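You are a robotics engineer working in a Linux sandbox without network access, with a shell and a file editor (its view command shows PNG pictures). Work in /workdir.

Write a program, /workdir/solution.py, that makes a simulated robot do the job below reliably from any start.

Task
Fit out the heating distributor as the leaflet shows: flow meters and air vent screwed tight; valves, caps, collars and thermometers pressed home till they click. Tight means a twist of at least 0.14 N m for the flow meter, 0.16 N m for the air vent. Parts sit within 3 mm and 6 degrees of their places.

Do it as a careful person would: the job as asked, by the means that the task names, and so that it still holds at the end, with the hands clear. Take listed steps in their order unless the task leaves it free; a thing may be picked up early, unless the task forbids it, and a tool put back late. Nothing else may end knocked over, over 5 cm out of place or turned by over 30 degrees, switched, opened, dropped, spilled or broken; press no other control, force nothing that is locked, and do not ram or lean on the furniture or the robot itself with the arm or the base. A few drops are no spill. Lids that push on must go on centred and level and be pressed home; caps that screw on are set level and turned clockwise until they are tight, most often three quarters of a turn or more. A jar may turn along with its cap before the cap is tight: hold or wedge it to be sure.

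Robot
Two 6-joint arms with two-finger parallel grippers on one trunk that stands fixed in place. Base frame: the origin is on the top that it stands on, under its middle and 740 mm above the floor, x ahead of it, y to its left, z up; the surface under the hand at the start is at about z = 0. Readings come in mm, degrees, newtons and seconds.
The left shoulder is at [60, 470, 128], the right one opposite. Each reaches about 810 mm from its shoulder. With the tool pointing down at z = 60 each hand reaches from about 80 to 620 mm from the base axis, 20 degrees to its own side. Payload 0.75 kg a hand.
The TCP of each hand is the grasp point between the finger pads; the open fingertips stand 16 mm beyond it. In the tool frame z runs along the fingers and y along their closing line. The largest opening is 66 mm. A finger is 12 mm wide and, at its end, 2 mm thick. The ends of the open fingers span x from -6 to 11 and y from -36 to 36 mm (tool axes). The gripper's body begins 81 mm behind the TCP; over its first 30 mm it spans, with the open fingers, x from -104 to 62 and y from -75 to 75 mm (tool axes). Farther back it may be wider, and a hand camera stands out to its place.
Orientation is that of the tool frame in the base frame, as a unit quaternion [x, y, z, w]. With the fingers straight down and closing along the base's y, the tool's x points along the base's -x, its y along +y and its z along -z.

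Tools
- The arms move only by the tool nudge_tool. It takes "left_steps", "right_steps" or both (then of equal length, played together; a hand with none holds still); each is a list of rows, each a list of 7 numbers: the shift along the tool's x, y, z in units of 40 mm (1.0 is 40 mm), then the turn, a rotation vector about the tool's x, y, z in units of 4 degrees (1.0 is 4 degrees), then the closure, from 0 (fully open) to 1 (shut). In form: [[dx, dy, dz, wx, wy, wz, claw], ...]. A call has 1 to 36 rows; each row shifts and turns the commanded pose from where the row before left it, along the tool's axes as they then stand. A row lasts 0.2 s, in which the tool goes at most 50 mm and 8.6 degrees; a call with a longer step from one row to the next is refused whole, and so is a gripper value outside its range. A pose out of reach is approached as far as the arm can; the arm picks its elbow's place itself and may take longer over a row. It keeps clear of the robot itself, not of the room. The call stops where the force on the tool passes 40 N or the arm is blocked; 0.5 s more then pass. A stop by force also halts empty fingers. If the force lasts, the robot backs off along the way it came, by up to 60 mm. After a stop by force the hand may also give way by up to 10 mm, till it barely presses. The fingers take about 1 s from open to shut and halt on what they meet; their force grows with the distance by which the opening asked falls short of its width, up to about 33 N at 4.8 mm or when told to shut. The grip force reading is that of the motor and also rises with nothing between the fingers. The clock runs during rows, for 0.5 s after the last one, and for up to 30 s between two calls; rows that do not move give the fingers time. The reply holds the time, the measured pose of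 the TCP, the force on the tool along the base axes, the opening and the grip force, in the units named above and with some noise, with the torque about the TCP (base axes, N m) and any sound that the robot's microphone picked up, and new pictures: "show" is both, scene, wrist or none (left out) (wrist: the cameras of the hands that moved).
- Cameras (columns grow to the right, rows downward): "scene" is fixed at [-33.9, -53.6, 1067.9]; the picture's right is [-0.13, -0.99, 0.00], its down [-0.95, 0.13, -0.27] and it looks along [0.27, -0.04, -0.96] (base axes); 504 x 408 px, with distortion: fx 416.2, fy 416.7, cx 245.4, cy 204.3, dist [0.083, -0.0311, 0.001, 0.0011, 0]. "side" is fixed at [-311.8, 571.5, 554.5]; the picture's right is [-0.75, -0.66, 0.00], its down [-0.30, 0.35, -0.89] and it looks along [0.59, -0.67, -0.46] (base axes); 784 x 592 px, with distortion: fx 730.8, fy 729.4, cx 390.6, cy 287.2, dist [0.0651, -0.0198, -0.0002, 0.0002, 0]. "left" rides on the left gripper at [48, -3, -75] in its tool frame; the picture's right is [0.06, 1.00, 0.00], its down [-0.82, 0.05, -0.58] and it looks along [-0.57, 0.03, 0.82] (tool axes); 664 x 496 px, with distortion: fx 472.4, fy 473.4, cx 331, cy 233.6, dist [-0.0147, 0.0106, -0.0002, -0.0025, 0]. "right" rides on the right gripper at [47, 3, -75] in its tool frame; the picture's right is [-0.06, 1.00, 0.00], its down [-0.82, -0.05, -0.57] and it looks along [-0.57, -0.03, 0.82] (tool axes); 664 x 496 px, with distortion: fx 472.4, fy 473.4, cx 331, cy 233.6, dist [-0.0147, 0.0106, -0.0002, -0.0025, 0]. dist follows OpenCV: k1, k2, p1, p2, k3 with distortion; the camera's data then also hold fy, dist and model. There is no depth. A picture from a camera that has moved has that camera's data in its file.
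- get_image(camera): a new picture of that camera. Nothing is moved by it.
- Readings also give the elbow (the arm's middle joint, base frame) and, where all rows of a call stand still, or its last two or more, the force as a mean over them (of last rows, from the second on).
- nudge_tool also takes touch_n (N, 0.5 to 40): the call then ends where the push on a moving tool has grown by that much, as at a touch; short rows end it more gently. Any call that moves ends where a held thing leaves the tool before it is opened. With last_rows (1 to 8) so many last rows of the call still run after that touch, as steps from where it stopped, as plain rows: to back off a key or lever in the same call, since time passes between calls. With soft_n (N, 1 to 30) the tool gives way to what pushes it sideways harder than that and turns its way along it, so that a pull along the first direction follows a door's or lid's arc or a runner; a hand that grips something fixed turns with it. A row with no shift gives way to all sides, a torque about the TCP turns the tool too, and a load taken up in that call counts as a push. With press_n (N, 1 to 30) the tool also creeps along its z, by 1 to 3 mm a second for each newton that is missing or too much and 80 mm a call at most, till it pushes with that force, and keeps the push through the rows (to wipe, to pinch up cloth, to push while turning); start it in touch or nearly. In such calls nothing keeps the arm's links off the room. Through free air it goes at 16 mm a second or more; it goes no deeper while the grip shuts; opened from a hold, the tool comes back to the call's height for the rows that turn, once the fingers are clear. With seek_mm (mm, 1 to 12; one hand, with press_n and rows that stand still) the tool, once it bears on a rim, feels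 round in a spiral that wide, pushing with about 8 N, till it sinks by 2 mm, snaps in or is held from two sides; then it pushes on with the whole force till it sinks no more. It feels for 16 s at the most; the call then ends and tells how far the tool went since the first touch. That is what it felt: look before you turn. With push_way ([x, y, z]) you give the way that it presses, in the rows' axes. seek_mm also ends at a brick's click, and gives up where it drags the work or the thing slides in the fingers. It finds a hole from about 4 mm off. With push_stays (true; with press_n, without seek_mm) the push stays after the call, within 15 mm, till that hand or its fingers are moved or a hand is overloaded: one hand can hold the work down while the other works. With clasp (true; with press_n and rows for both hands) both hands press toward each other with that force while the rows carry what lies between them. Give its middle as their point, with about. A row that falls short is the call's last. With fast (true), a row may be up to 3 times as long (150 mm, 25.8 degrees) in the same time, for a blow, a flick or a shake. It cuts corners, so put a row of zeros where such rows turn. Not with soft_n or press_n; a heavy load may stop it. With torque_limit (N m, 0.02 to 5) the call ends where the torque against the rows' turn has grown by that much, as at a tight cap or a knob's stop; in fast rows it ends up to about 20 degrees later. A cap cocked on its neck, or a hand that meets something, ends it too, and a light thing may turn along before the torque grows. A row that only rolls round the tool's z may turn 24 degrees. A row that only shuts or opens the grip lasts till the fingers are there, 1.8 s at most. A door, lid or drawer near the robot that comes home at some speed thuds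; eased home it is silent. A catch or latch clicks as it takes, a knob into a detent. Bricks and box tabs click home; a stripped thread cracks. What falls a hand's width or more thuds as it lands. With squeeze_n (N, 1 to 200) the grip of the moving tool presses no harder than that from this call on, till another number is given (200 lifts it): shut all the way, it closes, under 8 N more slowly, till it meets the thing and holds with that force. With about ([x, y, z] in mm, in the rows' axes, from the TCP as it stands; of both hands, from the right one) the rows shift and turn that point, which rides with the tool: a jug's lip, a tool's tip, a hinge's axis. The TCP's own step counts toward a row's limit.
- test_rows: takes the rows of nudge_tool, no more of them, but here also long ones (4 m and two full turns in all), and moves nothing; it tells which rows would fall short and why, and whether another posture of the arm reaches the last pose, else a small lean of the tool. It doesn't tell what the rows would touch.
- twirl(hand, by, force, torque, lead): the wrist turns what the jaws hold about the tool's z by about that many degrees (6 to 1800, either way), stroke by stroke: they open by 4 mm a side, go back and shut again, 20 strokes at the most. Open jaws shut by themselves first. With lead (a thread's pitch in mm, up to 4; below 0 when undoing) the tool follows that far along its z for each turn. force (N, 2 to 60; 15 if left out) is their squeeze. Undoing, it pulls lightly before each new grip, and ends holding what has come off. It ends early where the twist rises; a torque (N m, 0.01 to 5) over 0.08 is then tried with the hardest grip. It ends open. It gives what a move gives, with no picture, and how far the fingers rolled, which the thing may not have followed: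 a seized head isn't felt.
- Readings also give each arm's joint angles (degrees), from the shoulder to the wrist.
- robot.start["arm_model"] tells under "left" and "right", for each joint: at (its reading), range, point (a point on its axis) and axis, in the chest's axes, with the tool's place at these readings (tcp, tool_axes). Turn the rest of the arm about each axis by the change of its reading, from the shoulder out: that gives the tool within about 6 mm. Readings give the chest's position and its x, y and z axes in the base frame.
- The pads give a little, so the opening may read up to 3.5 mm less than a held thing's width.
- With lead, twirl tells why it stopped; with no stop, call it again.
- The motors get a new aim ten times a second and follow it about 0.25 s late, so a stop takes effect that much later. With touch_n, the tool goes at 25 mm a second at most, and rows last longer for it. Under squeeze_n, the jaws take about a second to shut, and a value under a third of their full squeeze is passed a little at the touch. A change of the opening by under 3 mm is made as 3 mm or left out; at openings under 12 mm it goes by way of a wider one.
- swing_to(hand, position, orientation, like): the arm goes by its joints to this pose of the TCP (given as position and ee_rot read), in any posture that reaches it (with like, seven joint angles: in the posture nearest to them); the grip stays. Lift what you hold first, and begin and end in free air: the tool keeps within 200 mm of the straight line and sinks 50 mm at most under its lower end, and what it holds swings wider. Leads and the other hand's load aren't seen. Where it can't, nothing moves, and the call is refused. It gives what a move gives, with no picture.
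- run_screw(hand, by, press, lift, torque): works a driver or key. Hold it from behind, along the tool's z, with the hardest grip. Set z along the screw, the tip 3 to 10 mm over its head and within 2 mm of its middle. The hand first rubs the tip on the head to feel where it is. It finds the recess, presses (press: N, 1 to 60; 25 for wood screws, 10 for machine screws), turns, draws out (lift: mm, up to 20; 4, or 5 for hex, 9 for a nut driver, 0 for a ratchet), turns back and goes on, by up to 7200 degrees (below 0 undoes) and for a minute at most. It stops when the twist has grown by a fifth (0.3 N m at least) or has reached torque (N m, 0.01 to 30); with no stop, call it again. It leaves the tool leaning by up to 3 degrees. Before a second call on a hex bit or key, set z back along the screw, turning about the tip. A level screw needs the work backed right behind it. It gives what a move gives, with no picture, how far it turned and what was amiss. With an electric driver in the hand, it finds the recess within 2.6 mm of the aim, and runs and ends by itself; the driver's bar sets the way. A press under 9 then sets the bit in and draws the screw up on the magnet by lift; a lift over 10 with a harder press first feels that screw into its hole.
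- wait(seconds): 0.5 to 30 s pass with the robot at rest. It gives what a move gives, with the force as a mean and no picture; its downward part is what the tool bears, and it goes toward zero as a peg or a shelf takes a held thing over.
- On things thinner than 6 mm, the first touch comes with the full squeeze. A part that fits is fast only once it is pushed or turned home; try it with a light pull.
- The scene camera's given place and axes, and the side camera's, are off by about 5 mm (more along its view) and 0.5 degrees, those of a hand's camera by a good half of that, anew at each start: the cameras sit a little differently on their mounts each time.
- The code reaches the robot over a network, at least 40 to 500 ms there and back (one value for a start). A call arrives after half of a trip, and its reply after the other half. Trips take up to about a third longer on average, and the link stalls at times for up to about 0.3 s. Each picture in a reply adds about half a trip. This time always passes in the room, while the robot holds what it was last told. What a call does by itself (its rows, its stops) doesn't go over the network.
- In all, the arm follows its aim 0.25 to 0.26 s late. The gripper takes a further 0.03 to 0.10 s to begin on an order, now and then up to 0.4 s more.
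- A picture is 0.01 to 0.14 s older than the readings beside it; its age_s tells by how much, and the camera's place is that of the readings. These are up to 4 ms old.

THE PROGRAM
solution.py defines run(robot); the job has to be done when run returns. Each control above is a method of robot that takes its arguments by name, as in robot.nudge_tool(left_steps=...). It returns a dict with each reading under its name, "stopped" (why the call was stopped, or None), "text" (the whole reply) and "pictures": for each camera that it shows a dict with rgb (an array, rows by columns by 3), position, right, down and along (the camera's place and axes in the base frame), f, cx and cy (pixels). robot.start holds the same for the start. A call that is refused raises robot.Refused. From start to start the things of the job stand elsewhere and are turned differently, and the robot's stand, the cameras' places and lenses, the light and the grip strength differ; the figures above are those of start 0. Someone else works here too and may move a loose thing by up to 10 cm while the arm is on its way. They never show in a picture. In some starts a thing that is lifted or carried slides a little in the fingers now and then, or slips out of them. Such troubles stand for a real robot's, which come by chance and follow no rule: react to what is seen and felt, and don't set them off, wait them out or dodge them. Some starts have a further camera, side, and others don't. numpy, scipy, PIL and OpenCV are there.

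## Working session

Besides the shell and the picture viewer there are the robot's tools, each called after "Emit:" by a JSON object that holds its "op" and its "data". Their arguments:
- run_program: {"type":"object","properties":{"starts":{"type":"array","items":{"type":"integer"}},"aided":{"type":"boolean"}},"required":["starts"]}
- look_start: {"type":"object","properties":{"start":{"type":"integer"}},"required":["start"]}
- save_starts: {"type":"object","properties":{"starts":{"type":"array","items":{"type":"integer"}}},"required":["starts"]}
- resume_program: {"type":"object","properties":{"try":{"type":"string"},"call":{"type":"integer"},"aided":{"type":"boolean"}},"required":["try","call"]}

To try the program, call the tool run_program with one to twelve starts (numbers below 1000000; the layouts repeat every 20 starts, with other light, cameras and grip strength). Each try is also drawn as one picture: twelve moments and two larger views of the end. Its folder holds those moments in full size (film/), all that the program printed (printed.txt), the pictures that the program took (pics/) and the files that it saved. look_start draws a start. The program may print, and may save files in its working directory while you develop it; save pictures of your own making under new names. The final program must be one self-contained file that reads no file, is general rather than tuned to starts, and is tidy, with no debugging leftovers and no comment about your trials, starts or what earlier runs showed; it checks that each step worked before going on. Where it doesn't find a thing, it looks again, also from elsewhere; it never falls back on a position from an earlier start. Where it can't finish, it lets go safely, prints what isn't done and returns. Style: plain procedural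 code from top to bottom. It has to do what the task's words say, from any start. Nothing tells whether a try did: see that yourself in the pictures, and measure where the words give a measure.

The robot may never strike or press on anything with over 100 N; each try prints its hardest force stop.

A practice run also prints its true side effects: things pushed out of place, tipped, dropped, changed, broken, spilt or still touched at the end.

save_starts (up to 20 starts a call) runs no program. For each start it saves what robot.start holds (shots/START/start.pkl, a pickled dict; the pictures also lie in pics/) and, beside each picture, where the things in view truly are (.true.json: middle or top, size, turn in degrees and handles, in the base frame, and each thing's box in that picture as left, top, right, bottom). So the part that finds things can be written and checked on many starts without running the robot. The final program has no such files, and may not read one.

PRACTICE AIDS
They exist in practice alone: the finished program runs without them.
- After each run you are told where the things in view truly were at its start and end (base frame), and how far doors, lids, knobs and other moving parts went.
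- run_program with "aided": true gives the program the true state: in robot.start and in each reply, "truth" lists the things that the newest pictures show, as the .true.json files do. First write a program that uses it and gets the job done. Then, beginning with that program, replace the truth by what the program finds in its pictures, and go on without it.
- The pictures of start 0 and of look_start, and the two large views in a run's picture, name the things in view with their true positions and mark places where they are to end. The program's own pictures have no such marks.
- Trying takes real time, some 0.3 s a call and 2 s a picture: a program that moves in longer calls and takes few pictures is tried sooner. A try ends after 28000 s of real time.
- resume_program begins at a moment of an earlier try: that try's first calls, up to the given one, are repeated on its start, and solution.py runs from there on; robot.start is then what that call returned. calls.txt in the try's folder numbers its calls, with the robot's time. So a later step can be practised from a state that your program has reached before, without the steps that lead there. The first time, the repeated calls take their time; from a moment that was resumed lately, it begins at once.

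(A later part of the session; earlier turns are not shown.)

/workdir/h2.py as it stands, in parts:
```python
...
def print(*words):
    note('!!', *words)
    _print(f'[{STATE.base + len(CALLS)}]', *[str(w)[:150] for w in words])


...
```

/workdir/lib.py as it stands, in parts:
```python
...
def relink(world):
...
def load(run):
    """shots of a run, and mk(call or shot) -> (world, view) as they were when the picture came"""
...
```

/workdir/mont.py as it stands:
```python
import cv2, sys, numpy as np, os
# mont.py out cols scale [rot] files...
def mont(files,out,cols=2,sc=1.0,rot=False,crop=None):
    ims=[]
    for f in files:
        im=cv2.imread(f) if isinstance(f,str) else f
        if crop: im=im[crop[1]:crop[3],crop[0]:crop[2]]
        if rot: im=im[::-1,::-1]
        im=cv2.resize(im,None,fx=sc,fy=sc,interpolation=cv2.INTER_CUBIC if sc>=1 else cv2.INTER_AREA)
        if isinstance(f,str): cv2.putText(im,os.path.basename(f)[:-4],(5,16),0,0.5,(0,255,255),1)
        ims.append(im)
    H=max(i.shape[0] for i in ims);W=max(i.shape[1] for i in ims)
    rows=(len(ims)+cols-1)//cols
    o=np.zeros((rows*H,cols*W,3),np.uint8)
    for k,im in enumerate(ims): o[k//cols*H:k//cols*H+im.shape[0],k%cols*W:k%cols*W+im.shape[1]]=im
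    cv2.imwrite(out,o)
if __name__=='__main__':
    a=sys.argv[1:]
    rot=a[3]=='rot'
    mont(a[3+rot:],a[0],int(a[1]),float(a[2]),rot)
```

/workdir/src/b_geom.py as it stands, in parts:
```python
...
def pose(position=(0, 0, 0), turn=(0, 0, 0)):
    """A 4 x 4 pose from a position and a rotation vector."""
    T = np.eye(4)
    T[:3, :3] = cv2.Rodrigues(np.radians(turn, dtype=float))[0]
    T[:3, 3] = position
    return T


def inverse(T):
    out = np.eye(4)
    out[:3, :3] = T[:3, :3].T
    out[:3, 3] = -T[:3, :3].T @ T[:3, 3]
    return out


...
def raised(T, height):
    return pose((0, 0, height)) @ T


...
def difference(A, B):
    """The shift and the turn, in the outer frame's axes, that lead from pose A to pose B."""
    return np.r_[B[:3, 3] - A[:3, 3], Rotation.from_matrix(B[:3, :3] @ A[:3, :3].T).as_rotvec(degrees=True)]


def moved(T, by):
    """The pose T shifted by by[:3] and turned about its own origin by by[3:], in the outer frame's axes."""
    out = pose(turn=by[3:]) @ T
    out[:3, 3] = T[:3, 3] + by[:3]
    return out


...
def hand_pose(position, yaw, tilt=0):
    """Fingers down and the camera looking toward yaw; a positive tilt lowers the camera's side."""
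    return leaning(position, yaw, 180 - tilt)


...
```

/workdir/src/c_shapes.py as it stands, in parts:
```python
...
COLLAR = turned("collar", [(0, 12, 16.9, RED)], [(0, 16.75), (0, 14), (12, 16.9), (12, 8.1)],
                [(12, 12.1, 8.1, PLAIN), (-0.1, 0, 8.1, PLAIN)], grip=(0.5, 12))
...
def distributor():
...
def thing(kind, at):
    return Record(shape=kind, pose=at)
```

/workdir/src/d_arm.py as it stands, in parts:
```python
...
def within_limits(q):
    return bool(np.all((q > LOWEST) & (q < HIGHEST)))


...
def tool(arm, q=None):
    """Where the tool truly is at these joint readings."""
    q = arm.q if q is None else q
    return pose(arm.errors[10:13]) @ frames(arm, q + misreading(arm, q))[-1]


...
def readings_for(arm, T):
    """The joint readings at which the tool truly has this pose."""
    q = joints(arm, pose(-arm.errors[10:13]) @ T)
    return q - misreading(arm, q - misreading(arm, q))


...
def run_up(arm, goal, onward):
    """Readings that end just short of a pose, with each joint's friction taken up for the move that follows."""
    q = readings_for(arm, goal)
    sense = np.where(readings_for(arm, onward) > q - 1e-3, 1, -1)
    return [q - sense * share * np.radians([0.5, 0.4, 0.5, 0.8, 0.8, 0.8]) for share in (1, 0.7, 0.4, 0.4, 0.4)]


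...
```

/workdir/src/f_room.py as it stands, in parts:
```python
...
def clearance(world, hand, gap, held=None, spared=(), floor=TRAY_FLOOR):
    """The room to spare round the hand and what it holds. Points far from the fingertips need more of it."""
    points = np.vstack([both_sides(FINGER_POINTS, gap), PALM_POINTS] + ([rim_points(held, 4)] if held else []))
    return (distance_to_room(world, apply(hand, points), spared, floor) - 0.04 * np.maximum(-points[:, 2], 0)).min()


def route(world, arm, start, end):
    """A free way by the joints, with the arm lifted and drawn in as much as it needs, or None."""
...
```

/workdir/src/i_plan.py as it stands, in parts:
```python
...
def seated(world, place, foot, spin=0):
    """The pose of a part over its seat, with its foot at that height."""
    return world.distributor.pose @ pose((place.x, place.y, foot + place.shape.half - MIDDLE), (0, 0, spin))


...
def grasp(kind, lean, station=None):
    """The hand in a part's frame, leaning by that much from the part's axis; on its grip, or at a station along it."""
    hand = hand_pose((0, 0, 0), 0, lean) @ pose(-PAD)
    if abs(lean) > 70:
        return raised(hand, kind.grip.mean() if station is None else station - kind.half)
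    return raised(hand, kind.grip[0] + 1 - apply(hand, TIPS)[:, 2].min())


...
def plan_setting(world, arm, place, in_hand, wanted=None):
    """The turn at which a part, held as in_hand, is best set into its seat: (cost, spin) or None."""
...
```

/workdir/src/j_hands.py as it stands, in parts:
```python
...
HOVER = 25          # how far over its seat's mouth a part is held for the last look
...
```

```bash
cd /workdir && grep -n "mark\|choose\|!!\|\*" runs/032_start102/trace.txt | cut -c1-230 | sed -n 1,90p; cat lib.py; cat t46.py | head -70
```

```text
79:[30 247s] ## mark 30 flow meter
80:[30 247s]   choose flow meter [347.0 -296.4 13.8 -79.2 99.3] cost 4.1 right {'lean': -65, 'spin': 180, 'station': None, 'lift': 0, 'width': np.float64(26.8), 'gap': np.float64(40.8)} -> (0, 190)
81:[32 269s]   choose flow meter [346.6 -296.4 14.6 -78.9 100.4] cost 4.1 right {'lean': -65, 'spin': 180, 'station': None, 'lift': 0, 'width': np.float64(26.8), 'gap': np.float64(40.8)} -> (0, 190)
95:[45 314s] ## mark 45 flow meter
104:[66 378s]    * None stopped in row 18 (left hand): the torque grew by the amount asked; the commanded pose is now the measured one
111:[73 387s] ## mark 73 flow meter
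112:[73 387s]   choose flow meter [348.2 -204.3 15.7 100.1 87.3] cost 5.3 right {'lean': 105, 'spin': -12, 'station': 37, 'lift': 0, 'width': np.float64(15.0), 'gap': np.float64(29.0)} -> None
113:[75 401s]   choose flow meter [347.3 -204.6 16.7 100.2 86.1] cost 4.7 right {'lean': -75, 'spin': 180, 'station': 37, 'lift': 0, 'width': np.float64(15.0), 'gap': np.float64(29.0)} -> None
120:[85 440s] ## mark 85 flow meter
121:[85 440s]   choose flow meter [384.7 -301.3 16.3 177.4 99.0] cost 3.0 right {'lean': -45, 'spin': 180, 'station': None, 'lift': 0, 'width': np.float64(26.8), 'gap': np.float64(40.8)} -> (-56, 290)
122:[86 443s]   choose flow meter [383.5 -306.2 14.8 173.8 102.1] cost 3.2 right {'lean': -50, 'spin': 180, 'station': None, 'lift': 0, 'width': np.float64(26.8), 'gap': np.float64(40.8)} -> (-56, 290)
137:[99 484s] ## mark 99 flow meter
150:[138 562s]    * None stopped in row 8 (right hand): the torque grew by the amount asked; the commanded pose is now the measured one
156:[144 570s] ## mark 144 flow meter
157:[144 570s]   choose flow meter [324.6 -394.3 35.5 158.7 0.7] cost 1.0 right {'lean': 25, 'spin': 60, 'station': None, 'lift': 0, 'width': np.float64(26.8), 'gap': np.float64(40.8)} -> (56, 80)
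158:[145 577s]   choose flow meter [324.9 -393.7 35.6 146.6 0.6] cost 1.0 right {'lean': 25, 'spin': 60, 'station': None, 'lift': 0, 'width': np.float64(26.8), 'gap': np.float64(40.8)} -> (56, 80)
172:[158 616s] ## mark 158 flow meter
183:[188 688s]    * None stopped in row 7 (left hand): the torque grew by the amount asked; the commanded pose is now the measured one
189:[194 697s] ## mark 194 air vent
190:[194 697s]   choose air vent [396.3 -394.2 35.7 167.6 0.2] cost 0.7 right {'lean': 25, 'spin': 345, 'station': None, 'lift': 0, 'width': np.float64(29.8), 'gap': np.float64(43.8)} -> (-112, 50)
191:[196 707s]   choose air vent [395.5 -394.2 36.0 169.3 0.3] cost 0.6 right {'lean': 25, 'spin': 345, 'station': None, 'lift': 0, 'width': np.float64(29.8), 'gap': np.float64(43.8)} -> (-112, 50)
205:[208 741s] ## mark 208 air vent
214:[230 799s]    * None stopped in row 18 (right hand): the torque grew by the amount asked; the commanded pose is now the measured one
220:[236 807s] ## mark 236 collar
221:[236 807s]   choose collar [276.1 -233.8 10.0 94.9 0.2] cost 0.5 right {'lean': 20, 'spin': 90, 'station': None, 'lift': 0, 'width': np.float64(33.8), 'gap': np.float64(47.8)} -> (-56, 60)
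222:[237 813s]   choose collar [276.0 -234.0 10.0 65.6 0.4] cost 0.5 right {'lean': 20, 'spin': 90, 'station': None, 'lift': 0, 'width': np.float64(33.8), 'gap': np.float64(47.8)} -> (-56, 60)
259:[263 890s] ## mark 263 collar
268:[271 907s]    * snap 
271:[273 910s] ## mark 273 collar
272:[273 910s]   choose collar [254.6 -315.5 10.5 82.2 0.1] cost 0.7 right {'lean': 20, 'spin': 0, 'station': None, 'lift': 0, 'width': np.float64(33.8), 'gap': np.float64(47.8)} -> (0, 60)
273:[274 916s]   choose collar [254.1 -316.0 10.3 72.7 0.1] cost 0.7 right {'lean': 20, 'spin': 0, 'station': None, 'lift': 0, 'width': np.float64(33.8), 'gap': np.float64(47.8)} -> (0, 60)
295:[293 971s] ## mark 293 collar
305:[302 990s]    * snap stopped in row 6 (right hand): the force on the tool passed its limit at 40 N (the readings are from after the stop); the commande
308:[304 993s] ## mark 304 collar
309:[304 993s]   choose collar [253.7 -394.0 10.0 166.4 0.2] cost 1.3 right {'lean': 30, 'spin': 300, 'station': None, 'lift': 0, 'width': np.float64(33.8), 'gap': np.float64(47.8)} -> (56, 80)
310:[305 1000s]   choose collar [253.0 -394.1 10.5 180.0 0.3] cost 1.3 right {'lean': 30, 'spin': 300, 'station': None, 'lift': 0, 'width': np.float64(33.8), 'gap': np.float64(47.8)} -> (56, 80)
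338:[327 1074s] ## mark 327 collar
343:[333 1097s]    * snap 
346:[335 1101s] ## mark 335 valve insert
347:[335 1101s]   choose valve insert [304.6 341.0 14.9 62.7 79.8] cost 1.4 left {'lean': 35, 'spin': 0, 'station': None, 'lift': 0, 'width': np.float64(22.9), 'gap': np.float64(36.9)} -> (-56, 300)
348:[336 1106s]   choose valve insert [303.9 341.0 14.2 62.0 81.4] cost 1.7 left {'lean': 40, 'spin': 0, 'station': None, 'lift': 0, 'width': np.float64(22.9), 'gap': np.float64(36.9)} -> (-56, 280)
368:[353 1169s] ## mark 353 valve insert
377:[362 1200s]    * snap 
380:[364 1203s] ## mark 364 valve insert
381:[364 1203s]   choose valve insert [320.8 284.5 14.3 -92.3 87.6] cost 3.9 left {'lean': -55, 'spin': 180, 'station': None, 'lift': 0, 'width': np.float64(22.9), 'gap': np.float64(36.9)} -> (56, 70)
382:[366 1214s]   choose valve insert [321.0 284.6 14.2 -92.2 86.8] cost 3.9 left {'lean': -55, 'spin': 180, 'station': None, 'lift': 0, 'width': np.float64(22.9), 'gap': np.float64(36.9)} -> (56, 70)
398:[380 1263s] ## mark 380 valve insert
404:[385 1278s]    * snap 
407:[387 1281s] ## mark 387 valve insert
408:[387 1281s]   choose valve insert [326.5 392.1 22.1 -149.4 0.8] cost 0.4 left {'lean': 15, 'spin': 330, 'station': None, 'lift': 0, 'width': np.float64(22.9), 'gap': np.float64(36.9)} -> (0, 300)
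409:[388 1286s]   choose valve insert [325.8 392.9 21.7 -160.8 0.9] cost 0.4 left {'lean': 15, 'spin': 0, 'station': None, 'lift': 0, 'width': np.float64(22.9), 'gap': np.float64(36.9)} -> (0, 300)
424:[401 1323s] ## mark 401 valve insert
432:[410 1352s]    * snap 
435:[412 1355s] ## mark 412 cap
436:[412 1355s]   choose cap [277.9 208.6 17.7 32.1 0.1] cost 0.3 left {'lean': 15, 'spin': 285, 'station': None, 'lift': 0, 'width': np.float64(32.4), 'gap': np.float64(46.4)} -> (56, 300)
437:[414 1369s]   choose cap [278.0 208.9 18.1 125.1 0.0] cost 0.3 left {'lean': 15, 'spin': 285, 'station': None, 'lift': 0, 'width': np.float64(32.4), 'gap': np.float64(46.4)} -> (56, 300)
455:[429 1415s] ## mark 429 cap
463:[436 1430s]    * snap 
466:[438 1433s] ## mark 438 cap
467:[438 1433s]   choose cap [236.1 306.3 17.9 82.4 0.1] cost 0.4 left {'lean': 20, 'spin': 0, 'station': None, 'lift': 0, 'width': np.float64(32.4), 'gap': np.float64(46.4)} -> (0, 300)
468:[439 1438s]   choose cap [236.2 306.3 18.2 86.5 0.2] cost 0.4 left {'lean': 20, 'spin': 0, 'station': None, 'lift': 0, 'width': np.float64(32.4), 'gap': np.float64(46.4)} -> (0, 300)
484:[453 1477s] ## mark 453 cap
491:[461 1504s]    * snap 
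494:[463 1507s] ## mark 463 cap
495:[463 1507s]   choose cap [256.7 392.9 17.6 167.3 0.1] cost 0.7 left {'lean': 20, 'spin': 60, 'station': None, 'lift': 0, 'width': np.float64(32.4), 'gap': np.float64(46.4)} -> (-56, 300)
496:[465 1518s]   choose cap [255.7 392.7 17.4 91.1 0.2] cost 0.8 left {'lean': 20, 'spin': 60, 'station': None, 'lift': 0, 'width': np.float64(32.4), 'gap': np.float64(46.4)} -> (-56, 300)
512:[479 1560s] ## mark 479 cap
519:[486 1586s]    * snap 
522:[488 1589s] ## mark 488 red thermometer
523:[488 1589s]   choose red thermometer [393.7 -239.6 23.9 -161.7 0.3] cost 2.0 right {'lean': 40, 'spin': np.float64(80.29462498343948), 'station': None, 'lift': 0, 'width': np.float64(35.8), 'gap': np.float64(49.8)} -> (112, 80
524:[489 1594s]   choose red thermometer [394.7 -239.1 24.1 -149.7 0.1] cost 2.0 right {'lean': 40, 'spin': np.float64(80.29462498343948), 'station': None, 'lift': 0, 'width': np.float64(35.8), 'gap': np.float64(49.8)} -> (112, 80
554:[511 1672s] ## mark 511 red thermometer
565:[523 1708s]    * None stopped in row 6 (left hand): the force on the tool passed its limit at 40 N (the readings are from after the stop); the commanded
568:[525 1711s] ## mark 525 red thermometer
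575:[531 1724s]    * snap 
578:[533 1727s] ## mark 533 blue thermometer
579:[533 1727s]   choose blue thermometer [394.7 314.2 22.8 -138.8 0.2] cost 0.2 left {'lean': 15, 'spin': np.float64(299.7595342070547), 'station': None, 'lift': 0, 'width': np.float64(35.8), 'gap': np.float64(49.8)} -> (112, 300
580:[534 1730s]   choose blue thermometer [395.6 315.2 22.8 -61.7 0.2] cost 0.2 left {'lean': 15, 'spin': np.float64(299.7595342070547), 'station': None, 'lift': 0, 'width': np.float64(35.8), 'gap': np.float64(49.8)} -> (112, 300)
601:[550 1779s] ## mark 550 blue thermometer
611:[559 1798s]    * snap 
615:[565 1810s] !! The distributor is fitted out.
# dev: loads the production sources into this namespace
import glob,pickle,json,time,sys
for _f in sorted(glob.glob('/workdir/src/[a-y]_*.py')): exec(compile(open(_f).read(),_f,'exec'))
from mont import mont
np.set_printoptions(suppress=True,linewidth=220,precision=2,formatter={'float':lambda x:f'{x:6.2f}'})
def bgr(pic):
    K=np.array([[pic["f"],0,pic["cx"]],[0,pic.get("fy",pic["f"]),pic["cy"]],[0,0,1]])
    return cv2.undistort(np.ascontiguousarray(pic['rgb'][:,:,::-1]),K,np.array(pic['dist'],float))
def view_bgr(v): return bgr(v.pic)
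def draw(v,things,others=[],sc=1,im=None,col=(0,255,0)):
    if im is None: im=cv2.resize(view_bgr(v),None,fx=sc,fy=sc,interpolation=cv2.INTER_CUBIC)
    eye=camera(v)
    if things:
        for u in project(v,eye,np.vstack([visible_edges(v,eye,t,others+[o for o in things if o is not t])[0] for t in things])): cv2.circle(im,tuple((((u+.5)*sc-.5)*16).astype(int)),12,col,-1,cv2.LINE_AA,4)
    return im
def colour_bgr(v):
    return np.clip(100+np.moveaxis(v.colours,0,2)@(np.array([[100]*3,[0,220,255],[0,0,255],[255,0,0],[0,0,0],[255,255,255]])-100),0,255).astype(np.uint8)
def truth(i):
    T={}
    for f in glob.glob(f'/workdir/shots/{i%20}/pics/*.true.json'):
        for t in json.load(open(f))['things']: T[(t['name'],tuple(t['centre']))]=t
    return list(T.values())
def relink(world):
    kinds = [r[0] for r in RESTS] + [r[0].bare for r in RESTS] + [METER_NEST, VENT_NEST, VALVE_NEST, STEM_NEST]
    def same(s):
        return min((k for k in kinds if k.name == s.name and (k.nest is None) == (s.nest is None)), key=lambda k: abs(k.half - s.half) + abs(k.solids[0, 4] - s.solids[0, 4]))
    for t in world.things + [a.held for a in world.arms if a.held]:
        t.shape = same(t.shape)
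    fresh = leaflet()
    for new, old in zip(sum(fresh, []), sum(world.steps, [])):
        vars(new).update({k: v for k, v in vars(old).items() if k in ('foot', 'done', 'turned', 'clicks', 'presses')})
    world.steps = fresh
    vars(world).setdefault('failed_grips', []); vars(world).setdefault('leeway', 0); vars(world).setdefault('lay_downs', 0); vars(world).setdefault('dead_ends', 0)
    world.distributor.shape = assembly(world)
    return world
def load(run):
    """shots of a run, and mk(call or shot) -> (world, view) as they were when the picture came"""
    run=glob.glob(f'/workdir/runs/{run}*')[0] if '/' not in run else run
    start,shots=pickle.load(open(run+'/log.pkl','rb'))
    files=sorted(glob.glob(run+'/pics/*.json'),key=lambda f:int(f.split('/')[-1].split('_')[0]))
    files=[(f[:-5]+'.png',json.load(open(f))) for f in files if 'true' not in f];k=0
    for s in shots:
        while length(np.array(files[k][1].get('position',(0,0,0)))-s['pic']['position'])>.06: k+=1
        s['file']=files[k][0];k+=1
    def mk(s):
        if isinstance(s,int): s=min(shots,key=lambda x:abs(x['call']-s))
        world=relink(pickle.loads(s['world']));a=world.arms[s['side']=='right']
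        pic={**s['pic'],'rgb':cv2.imread(s['file'])[:,:,::-1]}
        v=make_view(a,pic);v.pic=pic;v.truth=s['truth'];v.call=s['call'];return world,v
    return shots,mk
KINDS={k.name:k for k in(FLOW_METER,AIR_VENT,COLLAR,VALVE,CAP,RED_THERMOMETER,BLUE_THERMOMETER)}
def crop(v,im,pt,sc,w=130,h=130):
    u=(project(v,camera(v),pt)*sc).astype(int);im=cv2.copyMakeBorder(im,*[int(300*sc)]*4,0);u+=int(300*sc)
    return im[u[1]-int(h*sc):u[1]+int(h*sc),u[0]-int(w*sc):u[0]+int(w*sc)]
def axis(T): return np.r_[T[:3,3],bearing(T[:3,2]),angle_between(T[:3,2],UP)]
# planner stress: a part of a kind lands at a random place in a random rest
import os
from t12 import *
from multiprocessing import Pool
CASES={'v81':(3,VALVE,81,12),'v150':(3,VALVE,150,16),'v0':(3,VALVE,0,17),'f99':(0,FLOW_METER,99,12),'f87':(0,FLOW_METER,87,15),'a':(1,AIR_VENT,90,15)}
def landing(w,rng,kind,tilt,height,zone):
    tray=w.trays[kind.tray];s=1 if kind.tray=='left' else -1
    for t in loose(w,kind): forget(w,t)
    for k in range(1000):
        if zone=='tray': p=apply(tray,(rng.uniform(-112,112),rng.uniform(-122,122),0))
        elif zone=='far': p=apply(tray,(rng.uniform(70,112),rng.uniform(-122,122),0))
        elif zone=='behind': p=np.array([rng.uniform(370,505),w.middle+s*rng.uniform(-60,280),0])
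        else: p=np.array([rng.uniform(130,240),w.middle+s*rng.uniform(-60,400),0])
        if zone in('behind','near') and floor_at(w,p): continue
        p[2]=floor_at(w,p)+height
        it=thing(kind,leaning(p,rng.uniform(0,360),tilt));P=rim_points(it,6)
        g=min([thing_distance(o,P).min() for o in w.things]+[box_distance(TRAY_RIMS,apply(inverse(t),P)).min() for t in w.trays.values()]+[box_distance(BARS,apply(inverse(w.distributor.pose),P)).min()]+[thing_distance(thing(ARM_BASE,pose(a.shoulder)),P).min() for a in w.arms]+[518-P[:,0].max()])
        if g>0.3: break
    w.things.append(it);return it
def one(args):
    name,zone,i=args;si,kind,tilt,height=CASES[name]
    rng=np.random.default_rng(i+1000*si+tilt);w=true_world(i%20);t0=time.process_time()
    for st in w.steps[:si]:
        for t in loose(w,st[0].shape): forget(w,t)
        for p in st: note_foot(w,p,p.home)
    places=list(w.steps[si]);last=places.pop(rng.integers(len(places)))
    for p in places: note_foot(w,p,p.home)
    it=landing(w,rng,kind,tilt,height,zone);out='';w.lay_downs=0
    where=f'{(it.pose[:2,3]-(0,w.middle)).round().astype(int)}{bearing(it.pose[:3,2]):.0f}'
    for n in range(6):
        plan=make_plan(w,[last])
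        if not plan: return out+f'STUCK#{i}{where}'
        out+=('L%d'%w.leeway if w.leeway else '');w.leeway=0
        if plan.place: return out+'ok'
        if not plan.grip: out+='D';plan.item.pose=pose(36*plan.way)@plan.item.pose;continue
        out+='r' if plan.item.shape.bare is kind else 'o'
        in_hand=gripping(w,plan.item,plan.grip)[1];forget(w,plan.item);k=plan.item.shape.bare
        plan.arm.held=thing(k,in_hand);at=plan_laying(w,plan.arm);plan.arm.held=None
        if at is None: return out+f'NOWHERE#{i}{where}'
        tl=angle_between(at[:3,2],UP);t2,h2=min(REST_OF[k.name],key=lambda l:abs(l[0]-tl))
        if abs(t2-tl)>3: out+='~';at=leaning((*at[:2,3],floor_at(w,at[:3,3])+h2),bearing(at[:3,2]),t2)
        w.things.append(thing(k,at));w.lay_downs+=1
    return out+f'LOOP#{i}{where}'
REST_OF = {"flow meter": [(99, 12)], "air vent": [(90, 15)], "collar": [(0, 6), (90, 17)],"valve insert": [(0, 17), (81, 12)], "cap": [(0, 13.5), (90, 16)],"red thermometer": [(56, 12), (90, 18)], "blue thermometer": [(56, 12), (90, 18)]}
if __name__=='__main__':
    N=int(sys.argv[1])
    with Pool(os.cpu_count()) as pool:
        for a in sys.argv[2:]:
            name,zone=a.split(':');t0=time.time()
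            res=pool.map(one,[(name,zone,i) for i in range(N)],1)
            print(a,f'bad {sum("#" in r for r in res)}/{N}',' '.join(res),f'{time.time()-t0:.0f}s',flush=True)
```

```bash
cd /workdir && cat > t51.py <<'E'
# does every setting that the planner offers have a way to it?
from lib import *
marks=pickle.load(open('runs/032_start102/marks.pkl','rb'))
w=relink(pickle.loads(marks[304]));arm=w.arms[1]
place=[p for p in w.steps[2] if p.foot is None][0]
print(place.y,difference(pose(),w.distributor.pose),arm.errors)
rng=np.random.default_rng(0);base=arm.errors.copy();d0=w.distributor.pose.copy()
park_q=readings_for(arm,hand_pose(arm.shoulder+(230,0,110),0))
for trial in range(40):
    lean=rng.choice([20,25,30,35]);arm.errors=base+np.r_[rng.normal(0,1,6),np.zeros(13)]
    w.distributor.pose=moved(d0,np.r_[rng.normal(0,2,2),0,0,0,rng.normal(0,1)])
    arm.held=thing(COLLAR,inverse(grasp(COLLAR,lean)));arm.claw=1;arm.gap=32.4
    s=plan_setting(w,arm,place,arm.held.pose)
    if not s: print(lean,'none');continue
    planned=seated(w,place,place.mouth+HOVER,s[1])@inverse(arm.held.pose)
    e=run_up(arm,planned,raised(planned,-HOVER))
    ok=within_limits(e[0]);r=route(w,arm,park_q,e[0]) if ok else None
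    print(lean,f'{s[0]:.1f}',s[1],np.degrees(e[0]).round(),ok,r is not None,f'{clearance(w,tool(arm,e[0]),32.4,arm.held):.1f}')
E
python3 t51.py
```

```text
56 [312.12   1.15  85.00   0.00   0.00  -3.33] [ -1.40  -0.21   0.18   3.24   1.67  -6.18   0.01  -0.02   0.12  -0.11   0.01  -1.17   0.94   1.36  -0.30   2.46  -0.06   0.11   0.10]
35 0.0 80 [ 58.00  38.00  55.00  10.00  52.00 -18.00] True True 30.8
30 0.1 80 [ 59.00  42.00  49.00   7.00  62.00 -15.00] True True 30.8
25 0.7 70 [ 61.00  44.00  41.00  -1.00  67.00  -0.00] True True 22.7
25 0.8 70 [ 60.00  47.00  40.00  -1.00  68.00  -1.00] True True 22.7
20 2.8 60 [ 61.00  55.00  24.00  -6.00  79.00   8.00] True True 22.7
35 0.0 80 [ 56.00  37.00  54.00  11.00  53.00 -19.00] True True 30.7
35 0.0 80 [ 59.00  40.00  54.00  12.00  52.00 -19.00] True True 30.7
35 0.0 80 [ 57.00  39.00  56.00   9.00  52.00 -17.00] True True 30.8
30 0.1 80 [ 58.00  42.00  46.00   7.00  61.00 -15.00] True True 30.8
35 0.0 80 [ 57.00  37.00  56.00   8.00  53.00 -20.00] True True 30.7
30 0.1 80 [ 58.00  43.00  49.00   9.00  61.00 -17.00] True True 30.8
35 0.0 80 [ 59.00  40.00  54.00  12.00  52.00 -17.00] True True 30.7
35 0.0 80 [ 59.00  37.00  53.00   8.00  51.00 -17.00] True True 30.8
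35 0.0 80 [ 58.00  40.00  56.00  10.00  53.00 -17.00] True True 30.7
25 0.9 70 [ 61.00  46.00  37.00  -2.00  71.00  -2.00] True True 22.7
35 0.0 80 [ 57.00  39.00  54.00  12.00  53.00 -17.00] True True 30.7
35 0.0 80 [ 59.00  38.00  56.00   9.00  52.00 -16.00] True True 30.7
30 0.2 80 [ 59.00  44.00  43.00   7.00  62.00 -15.00] True True 30.8
25 0.7 70 [ 60.00  45.00  40.00  -1.00  69.00  -1.00] True True 22.7
35 0.0 80 [ 59.00  39.00  54.00  10.00  52.00 -17.00] True True 30.8
25 0.8 70 [ 62.00  45.00  40.00  -0.00  67.00   0.00] True True 22.7
20 2.3 60 [ 63.00  52.00  31.00  -6.00  78.00  11.00] True True 22.8
25 0.8 70 [ 60.00  44.00  41.00  -2.00  68.00  -0.00] True True 22.7
20 2.9 60 [ 59.00  54.00  28.00  -5.00  79.00  10.00] True True 22.8
30 0.0 80 [ 59.00  42.00  50.00   5.00  59.00 -13.00] True True 30.8
35 0.0 80 [ 61.00  40.00  52.00  10.00  52.00 -17.00] True True 30.7
30 0.1 80 [ 59.00  44.00  46.00   6.00  60.00 -13.00] True True 30.9
35 0.0 80 [ 58.00  40.00  52.00  11.00  53.00 -18.00] True True 30.7
25 0.7 70 [ 61.00  47.00  42.00  -4.00  67.00   0.00] True True 22.7
35 0.0 80 [ 58.00  39.00  57.00   6.00  51.00 -14.00] True True 30.8
25 0.9 70 [ 62.00  48.00  39.00  -2.00  70.00   2.00] True True 22.7
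25 0.9 70 [ 60.00  47.00  39.00  -1.00  68.00   2.00] True True 22.8
25 0.9 70 [ 61.00  47.00  39.00  -2.00  68.00   1.00] True True 22.7
25 0.8 70 [ 59.00  46.00  41.00  -1.00  69.00  -0.00] True True 22.7
30 0.1 80 [ 57.00  42.00  47.00   8.00  61.00 -16.00] True True 30.8
35 0.0 80 [ 58.00  38.00  56.00  10.00  53.00 -19.00] True True 30.7
30 0.1 80 [ 58.00  42.00  48.00   8.00  62.00 -19.00] True True 30.8
35 0.0 80 [ 58.00  40.00  52.00   9.00  53.00 -16.00] True True 30.8
35 0.0 80 [ 57.00  39.00  55.00  11.00  53.00 -17.00] True True 30.7
20 2.7 60 [ 62.00  52.00  26.00  -4.00  80.00   8.00] True True 22.7
```

```bash
cd /workdir && sed -i 's/rng.choice(\[20,25,30,35\])/rng.choice([-15,-20,-25])/; s/range(40)/range(16)/' t51.py && python3 t51.py; grep -n "strain(\|within_limits(" src/*.py | cut -c1-150
```

```text
56 [312.12   1.15  85.00   0.00   0.00  -3.33] [ -1.40  -0.21   0.18   3.24   1.67  -6.18   0.01  -0.02   0.12  -0.11   0.01  -1.17   0.94   1.36  -0.30   2.46  -0.06   0.11   0.10]
-25 1.4 260 [ 59.00  44.00  42.00   4.00  68.00 167.00] False False 30.9
-20 2.7 260 [ 60.00  50.00  34.00   3.00  79.00 169.00] False False 22.6
-20 2.6 260 [ 60.00  48.00  34.00   2.00  76.00 169.00] False False 22.6
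-20 2.8 260 [ 59.00  51.00  32.00   2.00  77.00 168.00] False False 22.6
-15 6.6 260 [ 59.00  62.00  10.00  -0.00  92.00 168.00] False False 22.6
-25 1.4 260 [ 57.00  43.00  42.00   6.00  68.00 166.00] False False 30.9
-25 1.4 260 [ 60.00  46.00  42.00   6.00  67.00 165.00] False False 30.8
-25 1.5 260 [ 58.00  45.00  43.00   4.00  68.00 168.00] False False 22.5
-20 2.6 260 [ 58.00  49.00  31.00   2.00  78.00 168.00] False False 22.6
-25 1.4 260 [ 58.00  43.00  43.00   3.00  68.00 165.00] True True 30.9
-20 2.7 260 [ 59.00  51.00  34.00   4.00  77.00 167.00] False False 22.6
-25 1.4 260 [ 60.00  45.00  41.00   7.00  68.00 167.00] False False 30.9
-25 1.4 260 [ 59.00  43.00  41.00   3.00  67.00 167.00] False False 30.9
-25 1.4 260 [ 59.00  45.00  44.00   4.00  69.00 168.00] False False 30.9
-20 3.0 260 [ 59.00  50.00  29.00   1.00  81.00 167.00] False False 22.6
-25 1.4 260 [ 58.00  45.00  42.00   6.00  69.00 167.00] False False 30.9
src/d_arm.py:53:def within_limits(q):
src/f_room.py:101:        return [q] + [lift for lift in lifts if within_limits(lift) and is_open(q, lift)]
src/f_room.py:134:    path = route(world, arm, arm.q, ending[0]) if within_limits(ending[0]) else None
src/f_room.py:140:def strain(arm, hand):
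src/f_room.py:144:    if not within_limits(q):
src/f_room.py:163:    for cost, hand in sorted(((cost + strain(arm, hand), hand) for hand, cost in offers), key=lambda offer: offer[0]):
src/i_plan.py:123:            cost = strain(arm, hand) + (shallow / 3) ** 2 + (0 if stands(item) else abs((spin + 90) % 180 - 90) / 8)
src/i_plan.py:143:    return cheapest([(strain(arm, hand(place.mouth + 12, spin)) + 0.1 * strain(arm, hand(place.rest, spin))
src/i_plan.py:187:        offers += [(cost + strain(arm, start), arm, start, way) for arm in world.arms]
src/i_plan.py:219:            cost = strain(arm, hand) + min(strain(arm, again), 5) + askew + 2 * (x < -90)
src/k_fasten.py:168:        offers += [(strain(arm, pressing_hand(world, place, place.foot, *way)) + (way[1] / 30) ** 2
```

```bash
cd /workdir && cat src/g_calib.py src/h_survey.py
```

```text
# ---------------------------------------------------------------- calibration

# What is to be expected of an arm's errors: joints, their give under load, the arm's base, the camera's mount.
USUAL_ERRORS = np.r_[[3] * 6, 0.1, 0.2, 0.4, 0.4, [1.5] * 3, [3] * 3, [0.3] * 3]

# The looks at the distributor: how far along it, distance, turn and tilt of the hand, and the room to keep.
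CALIBRATION_LOOKS = [(-40, 200, -70, -10, 30), (-30, 190, 40, 10, 25), (40, 190, 0, 25, 20), (-50, 170, 150, -50, 20),
                     (-50, 170, -110, -45, 20), (-60, 170, -60, 35, 20), (-30, 170, 80, -40, 20)]


def sight_fingers(view):
    """Where the open fingers are before the camera. They are darker than what lies behind them."""
    model = thing(shape("fingers", [], [], both_sides(FINGER_EDGES, view.gap)), tool(view.arm, view.q))
    eye, light = camera(view), blurred(view.light, 2.5)
    points, ways = outline(model, eye)
    across = normals(view, eye, points, ways)
    middles = apply(model.pose, both_sides(np.array([(3, 8, -8)]), view.gap))
    inward = project(view, eye, np.repeat(middles, len(points) // 2, axis=0)) - project(view, eye, points)
    across *= 3 * np.sign((across * inward).sum(1))[:, None]
    shifts = np.mgrid[-8:8.1:0.8, -6:6.1:0.8, -10:10.1:1.25].reshape(3, -1).T @ model.pose[:3, :3].T
    pixels = project(view, eye, points + shifts[:, None])
    contrast = np.tanh(3 * (sample(light, pixels - across) - sample(light, pixels + across))).mean(1)

    def edges(eye, at):
        points, ways = outline(thing(model.shape, at), eye)
        return points, normals(view, eye, points, ways)

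    best = pose(shifts[contrast.argmax()]) @ model.pose
    return snap(view, edges, best, best, spread_of(3, 0.2), 4)


def search_distributor(world, view):
    """The best fit of the distributor anywhere near where it is thought to be."""
    eye, fits = camera(view), []
    model = thing(world.distributor.shape, world.distributor.pose)
    changes = np.array([(x, y, z, 0, 0, yaw) for x, y, z, yaw in
                        product(range(-100, 101, 5), range(-130, 131, 5), (-16, 0, 16), range(-12, 13, 4))], float)
    points, weights = patches(Record(**{**vars(view), "gap": 1e3}), eye, model, [])
    hazy = Record(K=view.K, colours=[blurred(layer, 4) for layer in view.colours])
    scores = np.concatenate([colour_match(hazy, eye, displaced(points, model.pose[:3, 3], batch), weights)
                             for batch in np.array_split(changes, 20)])
    for _ in range(4):
        best = changes[scores.argmax()]
        scores[length(changes[:, :2] - best[:2]) < 25] = -np.inf
        fits.append(sight_distributor(world, view, moved(model.pose, best), spread_of((4, 4, 10), 3)))
    return max(fits, key=lambda found: found.quality)


def sight_distributor(world, view, guess, spread):
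    model = thing(world.distributor.shape, guess)
    hunt(view, model, [], spread, 9)
    return fit(view, model, [], model.pose, spread_of(20, 10), 4)


def find_distributor(robot, world, arm):
    """Look for the distributor from well above, and from other places if it does not show."""
    inward = -np.sign(arm.shoulder[1])
    for x, y, turn in ((0, 0, -20), (0, -60, 20), (0, 70, -20), (-60, 0, 0), (60, 0, -50)):
        point = world.distributor.pose[:3, 3] + (x, y * inward, 0)
        view = view_from(robot, world, arm, point, 270, turn * inward, 10, 50)
        found = search_distributor(world, view)
        if found.quality > 0.45:
            return view, found
    raise Setback("the distributor is not to be seen")


def keep_sighting(world, view, found, of_fingers=False):
    """Keep a pose as the camera saw it, with the weights that it deserves."""
    slack = np.diag([0.1] * 3 + [0.3] * 3 if of_fingers else [0.35] * 3 + [0.1] * 3) ** 2
    covariance = np.linalg.inv(found.information + 1e-6 * np.eye(6)) + slack
    world.sightings.append(Record(arm=view.arm, q=view.q, seen=inverse(camera(view)) @ found.pose,
                                  of_fingers=of_fingers, weights=np.linalg.inv(np.linalg.cholesky(covariance))))


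def calibrate(world):
    """Find the arms' errors and the distributor's place that agree best with all sightings."""
    def adopt(values):
        world.arms[0].errors, world.arms[1].errors, (x, y, z, yaw) = np.split(values, (19, 38))
        world.distributor.pose = pose((x, y, z), (0, 0, yaw))

    def misfit(values):
        adopt(values)
        rows = [values[:38] / np.tile(USUAL_ERRORS, 2), (values[38:] - (300, 0, MIDDLE, 0)) / (50, 80, 0.5, 8)]
        for sighting in world.sightings:
            hand = tool(sighting.arm, sighting.q)
            expected = hand if sighting.of_fingers else world.distributor.pose
            rows.append(sighting.weights @ difference(expected, hand @ mount(sighting.arm) @ sighting.seen))
        return np.concatenate(rows)

    at = world.distributor.pose
    start = np.r_[world.arms[0].errors, world.arms[1].errors, at[:3, 3], bearing(at[:3, 0])]
    answer = least_squares(misfit, start, loss="soft_l1", f_scale=2.5, x_scale="jac", ftol=1e-4)
    adopt(answer.x)
    return np.sqrt(np.mean(answer.fun ** 2))


def calibrate_arms(robot, world):
    """Show each hand camera the distributor and its own fingers from many postures."""
    world.sightings = []
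    for arm in world.arms:
        inward = -np.sign(arm.shoulder[1])
        open_to(arm, WIDEST)
        view, found = find_distributor(robot, world, arm)
        if not world.sightings:
            world.distributor.pose = found.pose
        for count, next_look in enumerate(CALIBRATION_LOOKS + [None], 1):
            fingers = sight_fingers(view)
            if fingers.quality > 0.62:
                keep_sighting(world, view, fingers, of_fingers=True)
            if found.quality > 0.45:
                keep_sighting(world, view, found)
                misfit = calibrate(world)
            if next_look:
                y, distance, turn, tilt, margin = next_look
                point = apply(world.distributor.pose, (0, y * inward, 0))
                view = view_from(robot, world, arm, point, distance, turn * inward, tilt, margin)
                found = sight_distributor(world, view, world.distributor.pose, spread_of(6 / count, 2 / count))
        if sum(sighting.arm is arm and not sighting.of_fingers for sighting in world.sightings) < 6 or misfit > 2:
            raise Setback("the looks at the distributor do not agree")


# ---------------------------------------------------------------- finding the parts

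SURROUNDINGS = shape("surroundings", [(0, 0, 5, 25, 55, PLAIN)], [])


def point_below(view, eye, pixel, height):
    ray = eye[:3, :3] @ np.linalg.solve(view.K, [*pixel, 1])
    return eye[:3, 3] + ray * (height - eye[2, 3]) / min(ray[2], -1e-6)


def paint(mask, view, eye, points, value, border=0):
    """Fill the outline of some points in a mask."""
    if ((points - eye[:3, 3]) @ eye[:3, 2]).min() > 5:
        hull = cv2.convexHull(project(view, eye, points).round().astype(np.int32))
        cv2.fillConvexPoly(mask, hull, value)
        cv2.polylines(mask, [hull], True, value, 2 * border + 1)


def rule_out(mask, view, eye, item):
    border = int(2.5 * view.K[0, 0] / length(item.pose[:3, 3] - eye[:3, 3])) + 1
    for rim in np.split(rim_points(item), len(item.shape.solids)):
        paint(mask, view, eye, rim, 0, border)


def bench_depth(aside):
    """How far ahead a part can lie, that far left of the middle. A cut-out and the leaflet bound the bench."""
    return 442 if aside < -230 else 492 if aside < 290 else 560


def open_ground(world, view, eye):
    """A mask of the pixels that show the table or a tray."""
    mask = np.zeros(view.light.shape, np.uint8)
    for x, y in product(range(30, 560, 70), range(-630, 630, 70)):
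        if x < bench_depth(y):
            paint(mask, view, eye, np.array(list(product((x, x + 70), (y, y + 70), (0,)))) + (0, world.middle, 0), 1)
    for side in (-1, 1):
        for y in np.arange(-156, 156, 39):
            corners = product((side * 20, side * 60), (y, y + 39), (-MIDDLE, 10))
            paint(mask, view, eye, apply(world.distributor.pose, list(corners)), 0, 2)
    rule_out(mask, view, eye, world.distributor)
    for finger in np.split(both_sides(FINGER_POINTS[FINGER_POINTS[:, 2] > -40], view.gap), 2):
        paint(mask, view, eye, apply(tool(view.arm, view.q), finger), 0, 4)
    return mask


def share_in_sight(view, eye, item, others):
    return in_sight(view, eye, rim_points(item), others).mean()


def neighbours(world, item):
    return [other for other in world.things if other is not item and length(other.pose[:3, 3] - item.pose[:3, 3]) < 90]


def resting_spread(item):
    """How far a resting thing may be from where it is thought to be."""
    return spread_of((2.5, 2.5, 1.5), 0.7 if abs(item.pose[2, 2]) > 0.99 else (4, 4, 8))


def guesses_at(world, view, eye, pixel, colour):
    """Things that may be what a spot of colour shows, each with how unusual it would be."""
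    guesses, floor = [], floor_at(world, point_below(view, eye, pixel, 15))
    for kind, tilt, height, colours, rarity in (rest for rest in RESTS if colour in rest[3]):
        tinted = kind.solids[kind.solids[:, 5] == colour]
        anchor = (0, 0, np.average(tinted[:, 2:4].mean(1), weights=(tinted[:, 3] - tinted[:, 2]) * tinted[:, 4]))
        tries = []
        for yaw in range(0, 360, 20) if tilt % 180 else (0,):
            at = leaning((0, 0, floor + height), yaw, tilt)
            at[:2, 3] = (point_below(view, eye, pixel, apply(at, anchor)[2]) - apply(at, anchor))[:2]
            tries.append(best_nudge(view, eye, thing(kind, at), [], NUDGES))
        tries.sort(key=lambda each: -each[0])
        other_way = [each for each in tries if each[1][:3, 2] @ tries[0][1][:3, 2] < 0.5]
        guesses += [(score - rarity / 2, rarity, thing(kind, at)) for score, at in tries[:1] + other_way[:1]]
    guesses.sort(key=lambda guess: -guess[0])
    return [(rarity, item) for score, rarity, item in guesses[:7] if score > max(0.3, guesses[0][0] - 0.3)]


def overlap(item, other):
    return length(item.pose[:3, 3] - other.pose[:3, 3]) < 45 and min(
        thing_distance(a, apply(b.pose, [(0, 0, z) for z in b.shape.solids[:, 2:4].mean(1)])).min()
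        for a, b in ((item, other), (other, item))) < -1


def merit(world, view, item, rarity):
    """How well a thing, once fitted, explains its part of a picture; zero if it does not."""
    others = [other for other in neighbours(world, item) if not overlap(item, other)]
    refit(view, item, others, resting_spread(item), 3)
    item.share = share_in_sight(view, camera(view), item, others)
    worth = item.quality + 0.6 * item.colour - rarity - 0.2 * (1 - item.share)
    on_bench = item.pose[0, 3] < bench_depth(item.pose[1, 3] - world.middle)
    too_pale = item.colour < 0.5 and bool(np.isin(item.shape.solids[:, 5], (RED, BLUE)).any())
    return worth * (worth > 0.62 and item.quality > 0.27 and item.share > 0.25 and on_bench and not too_pale)


def survey(world, view):
    """Bring the list of loose things up to date with what a picture shows. A thing that was known stays
    unless its colours are gone, or another explains them clearly better."""
    eye = camera(view)
    ground = open_ground(world, view, eye)
    mask = ground.copy()
    for item in list(world.things):
        others, item.merit, middle = neighbours(world, item), np.inf, item.pose[:3, 3]
        in_the_open = sample(ground, project(view, eye, middle)) and length(middle - eye[:3, 3]) < 450
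        if not in_the_open or share_in_sight(view, eye, item, others) < 0.7:
            rule_out(mask, view, eye, item)
        elif best_nudge(view, eye, item, others, NUDGES / 3)[0] < 0.25:
            forget(world, item)
        else:
            trial = thing(item.shape, item.pose)
            item.merit = merit(world, view, trial, 0.05 if item.shape.name == "nest" else -0.05)
            item.pose = trial.pose if item.merit else item.pose
    scale = view.K[0, 0] / max(eye[2, 3] - 20, 100)
    for colour in (RED, BLUE, BRASS, BLACK):
        spots = blurred(view.colours[colour] * mask, 3 * scale) * mask
        while spots.max() > 0.45:
            pixel = cv2.minMaxLoc(spots)[3]
            cv2.circle(spots, pixel, int(14 * scale), 0, -1)
            guesses = [(merit(world, view, item, rarity), item)
                       for rarity, item in guesses_at(world, view, eye, pixel, colour)]
            best, item = max(guesses, key=lambda guess: guess[0], default=(0, None))
            if best and item.share < 0.55:
                rule_out(mask, view, eye, item)
            elif best:
                item.merit = best
                rivals = [other for other in world.things if overlap(item, other)]
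                winner = max(rivals + [item], key=lambda each: getattr(each, "merit", 0))
                world.things = [other for other in world.things if not overlap(item, other)] + [winner]
                rule_out(mask, view, eye, winner)
            spots *= mask


def stranger_near(world, view, point):
    """Whether a picture shows the colours of a part close to a point, where no part is known to be."""
    eye, near = camera(view), np.zeros(view.light.shape, np.uint8)
    paint(near, view, eye, rim_points(thing(SURROUNDINGS, pose((*point[:2], 0)))), 1)
    mask = near * open_ground(world, view, eye)
    for item in world.things:
        rule_out(mask, view, eye, item)
    scale = view.K[0, 0] / length(point - eye[:3, 3])
    return max(blurred(view.colours[colour] * mask, 4 * scale).max() for colour in (RED, BLUE, BRASS)) > 0.7


def forget(world, item):
    """Take a thing off the list; its nest stays."""
    world.things = [other for other in world.things if other is not item]
    if item.shape.nest:
        world.things.append(thing(item.shape.nest, pose((*item.pose[:2, 3], TRAY_FLOOR + item.shape.nest.half))))


def is_fixed(item):
    """Whether a thing is a nest or stands in one."""
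    return item.shape.name == "nest" or item.shape.nest is not None


def place_trays(world):
    """Tell where the trays are from the nests that were found."""
    nests = [item.pose[:2, 3] for item in world.things if is_fixed(item)]
    for side, tray in world.trays.items():
        drawn = apply(tray, np.c_[TRAY_NESTS[side], np.zeros(len(TRAY_NESTS[side]))])

        def misses(changes):
            changes = np.insert(np.atleast_2d(changes), [2, 2, 2], 0, axis=1)
            gaps = length(displaced(drawn, tray[:3, 3], changes)[:, :, None, :2] - np.reshape(nests, (-1, 2)))
            return np.c_[gaps.min(2, initial=12), changes[:, [0, 1, 5]] / (25, 25, 5)]

        changes = np.array(list(product(range(-100, 101, 5), range(-100, 101, 5), range(-12, 13, 3))), float)
        x, y, yaw = least_squares(lambda change: misses(change)[0], changes[(misses(changes) ** 2).sum(1).argmin()]).x
        world.trays[side] = moved(tray, (x, y, 0, 0, 0, yaw))


def survey_spot(robot, world, arm, point, distance, turn=0):
    open_to(arm, WIDEST)
    survey(world, view_from(robot, world, arm, point, distance, turn))


def survey_tray(robot, world, arm):
    for x, y in ((30, -60), (30, 60), (-60, 60), (-60, -60)):
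        survey_spot(robot, world, arm, apply(world.trays[arm.side], (x, y * np.sign(arm.shoulder[1]), 10)), 290)
    place_trays(world)


def loose(world, kind):
    return [item for item in world.things if item.shape.bare is kind]


def search_for(robot, world, kind):
    """Look over the trays and the rest of the bench, again and from other sides, till one more such part shows."""
    arms = sorted(world.arms, key=lambda arm: arm.side != kind.tray)
    spots = [(arms[0], x, y) for x, y in ((330, 255), (330, 375), (200, 110), (400, 110))]
    spots += [(arms[1], x, y) for x, y in ((200, 110), (400, 110), (330, 300))]
    spots += [(arms[0], x, y) for x, y in ((190, 280), (460, 300), (320, 500))]
    for (distance, turn), (arm, x, y) in product(((300, 0), (220, 60), (220, -60)), spots):
        known = len(loose(world, kind))
        survey_spot(robot, world, arm, np.array([x, world.middle + y * np.sign(arm.shoulder[1]), 10]), distance, turn)
        if len(loose(world, kind)) > known:
            return
    if not loose(world, kind):
        raise Failure(f"no {kind.name} is to be found")
```

```bash
cd /workdir && python3 - <<'E'
import pickle
s=pickle.load(open('shots/0/start.pkl','rb'))
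m=s['arm_model']['right']
for k in ('at','range','axis'): print(k,m[k])
E
grep -c "no free way" runs/*/printed.txt | grep -v ":0"; for f in $(grep -l "no free way" runs/02[3-9]*/trace.txt); do echo $f; grep -B3 "!! Setback: no free way" $f | cut -c1-220 | head -24; done
```

```text
at [60.19, 16.4, 0.0, 57.06, -0.02, 107.3, 60.06]
range [[-175.0, 175.0], [-104.0, 70.0], [0.0, 0.0], [2.0, 178.0], [-175.0, 175.0], [-105.0, 126.0], [-175.0, 175.0]]
axis [[0.0, 0.0, 1.0], [-0.8677, 0.4971, 0.0], [0.0, 0.0, 0.0], [-0.8677, 0.4971, 0.0], [0.4765, 0.8318, 0.2847], [-0.8677, 0.4971, -0.0003], [-0.0063, -0.0116, -0.9999]]
runs/019_start13/printed.txt:1
runs/019_start8/printed.txt:5
runs/019_start9/printed.txt:4
runs/020_start14/printed.txt:1
runs/023_start20/printed.txt:1
runs/023_start25/printed.txt:1
runs/023_start28/printed.txt:1
runs/023_start29/printed.txt:4
runs/024_start34/printed.txt:1
runs/025_start40/printed.txt:1
runs/025_start41/printed.txt:1
runs/025_start46/printed.txt:1
runs/026_start55/printed.txt:1
runs/031_start102/printed.txt:10
runs/023_start20/trace.txt
[110 670s]   free_rolls left (-150, 150)
[110 670s]   come_down raised Setback('no free way back')
[110 670s]   advance raised Setback('no free way back')
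[110 670s] !! Setback: no free way back
runs/023_start25/trace.txt
[426 1352s]   refit valve insert [366.4 402.6 15.1 -160.4 81.0] q 0.55 c 0.64 true valve i [376.0, 401.0, 16.0] 81
[430 1360s]   take gap 22.0 held [-6.3 0.0 15.9 -0.0 129.8]
[430 1360s]   advance raised Setback('no free way')
[430 1360s] !! Setback: no free way
runs/023_start28/trace.txt
[389 1489s]   refit valve insert [273.5 339.9 16.5 86.3 80.8] q 0.56 c 0.80 true valve i [272.0, 342.0, 16.0] 81
[393 1496s]   take gap 22.1 held [13.0 0.0 19.1 -179.9 135.0]
[393 1496s]   advance raised Setback('no free way')
[393 1496s] !! Setback: no free way
runs/023_start29/trace.txt
[689 2829s]   refit red thermometer [451.6 -224.9 37.2 -52.8 5.9] q 0.29 c 0.72 true red the [446.0, -224.0, 52.0] 13
[693 2836s]   take gap 31.9 held [-7.4 0.0 21.0 -0.4 144.6]
[693 2836s]   advance raised Setback('no free way')
[693 2836s] !! Setback: no free way
--
[698 2856s]   sight_distributor [0.0 56.0 -0.3 -0.4 0.1 -0.1] q 0.43
[698 2856s] ## mark 698 red thermometer
[699 2872s]   advance raised Setback('no free way')
[699 2872s] !! Setback: no free way
--
[700 2878s]   sight_distributor [0.7 -56.7 0.4 -0.4 -0.3 0.0] q 0.36
[700 2878s] ## mark 700 red thermometer
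[701 2893s]   advance raised Setback('no free way')
[701 2893s] !! Setback: no free way
--
[702 2899s]   sight_distributor [0.8 -56.3 -0.0 -0.3 -0.4 0.1] q 0.35
[702 2899s] ## mark 702 red thermometer
[703 2913s]   advance raised Setback('no free way')
[703 2913s] !! Setback: no free way
runs/024_start34/trace.txt
[460 1692s]   refit valve insert [358.6 376.8 13.9 105.8 80.0] q 0.72 c 0.93 true valve i [364.0, 369.0, 16.0] 81
[464 1700s]   take gap 22.1 held [-3.6 0.0 19.4 -0.6 150.1]
[464 1700s]   advance raised Setback('no free way')
[464 1700s] !! Setback: no free way
runs/025_start40/trace.txt
[111 579s]   free_rolls left (-150, 150)
[111 579s]   come_down raised Setback('no free way back')
[111 579s]   advance raised Setback('no free way back')
[111 579s] !! Setback: no free way back
runs/025_start41/trace.txt
[37 354s]   take gap 14.2 held [9.8 0.0 9.8 -179.8 90.1]
[37 354s]   plan_laying [393.7 -275.3 16.0 150.2 99.0]
[37 354s]   advance raised Setback('no free way')
[37 354s] !! Setback: no free way
runs/025_start46/trace.txt
[402 1540s]   refit valve insert [360.8 171.7 15.7 92.4 80.5] q 0.51 c 0.84 true valve i [358.0, 171.0, 15.0] 81
[406 1546s]   take gap 22.1 held [12.1 0.0 17.9 179.9 129.8]
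[406 1546s]   advance raised Setback('no free way')
[406 1546s] !! Setback: no free way
runs/026_start55/trace.txt
[315 1804s]   refit valve insert [193.3 36.2 10.9 -120.5 80.6] q 0.45 c 0.86 true valve i [192.0, 39.0, 12.0] 81
[319 1810s]   take gap 22.1 held [13.5 0.0 15.2 179.6 120.2]
[319 1810s]   advance raised Setback('no free way')
[319 1810s] !! Setback: no free way
```

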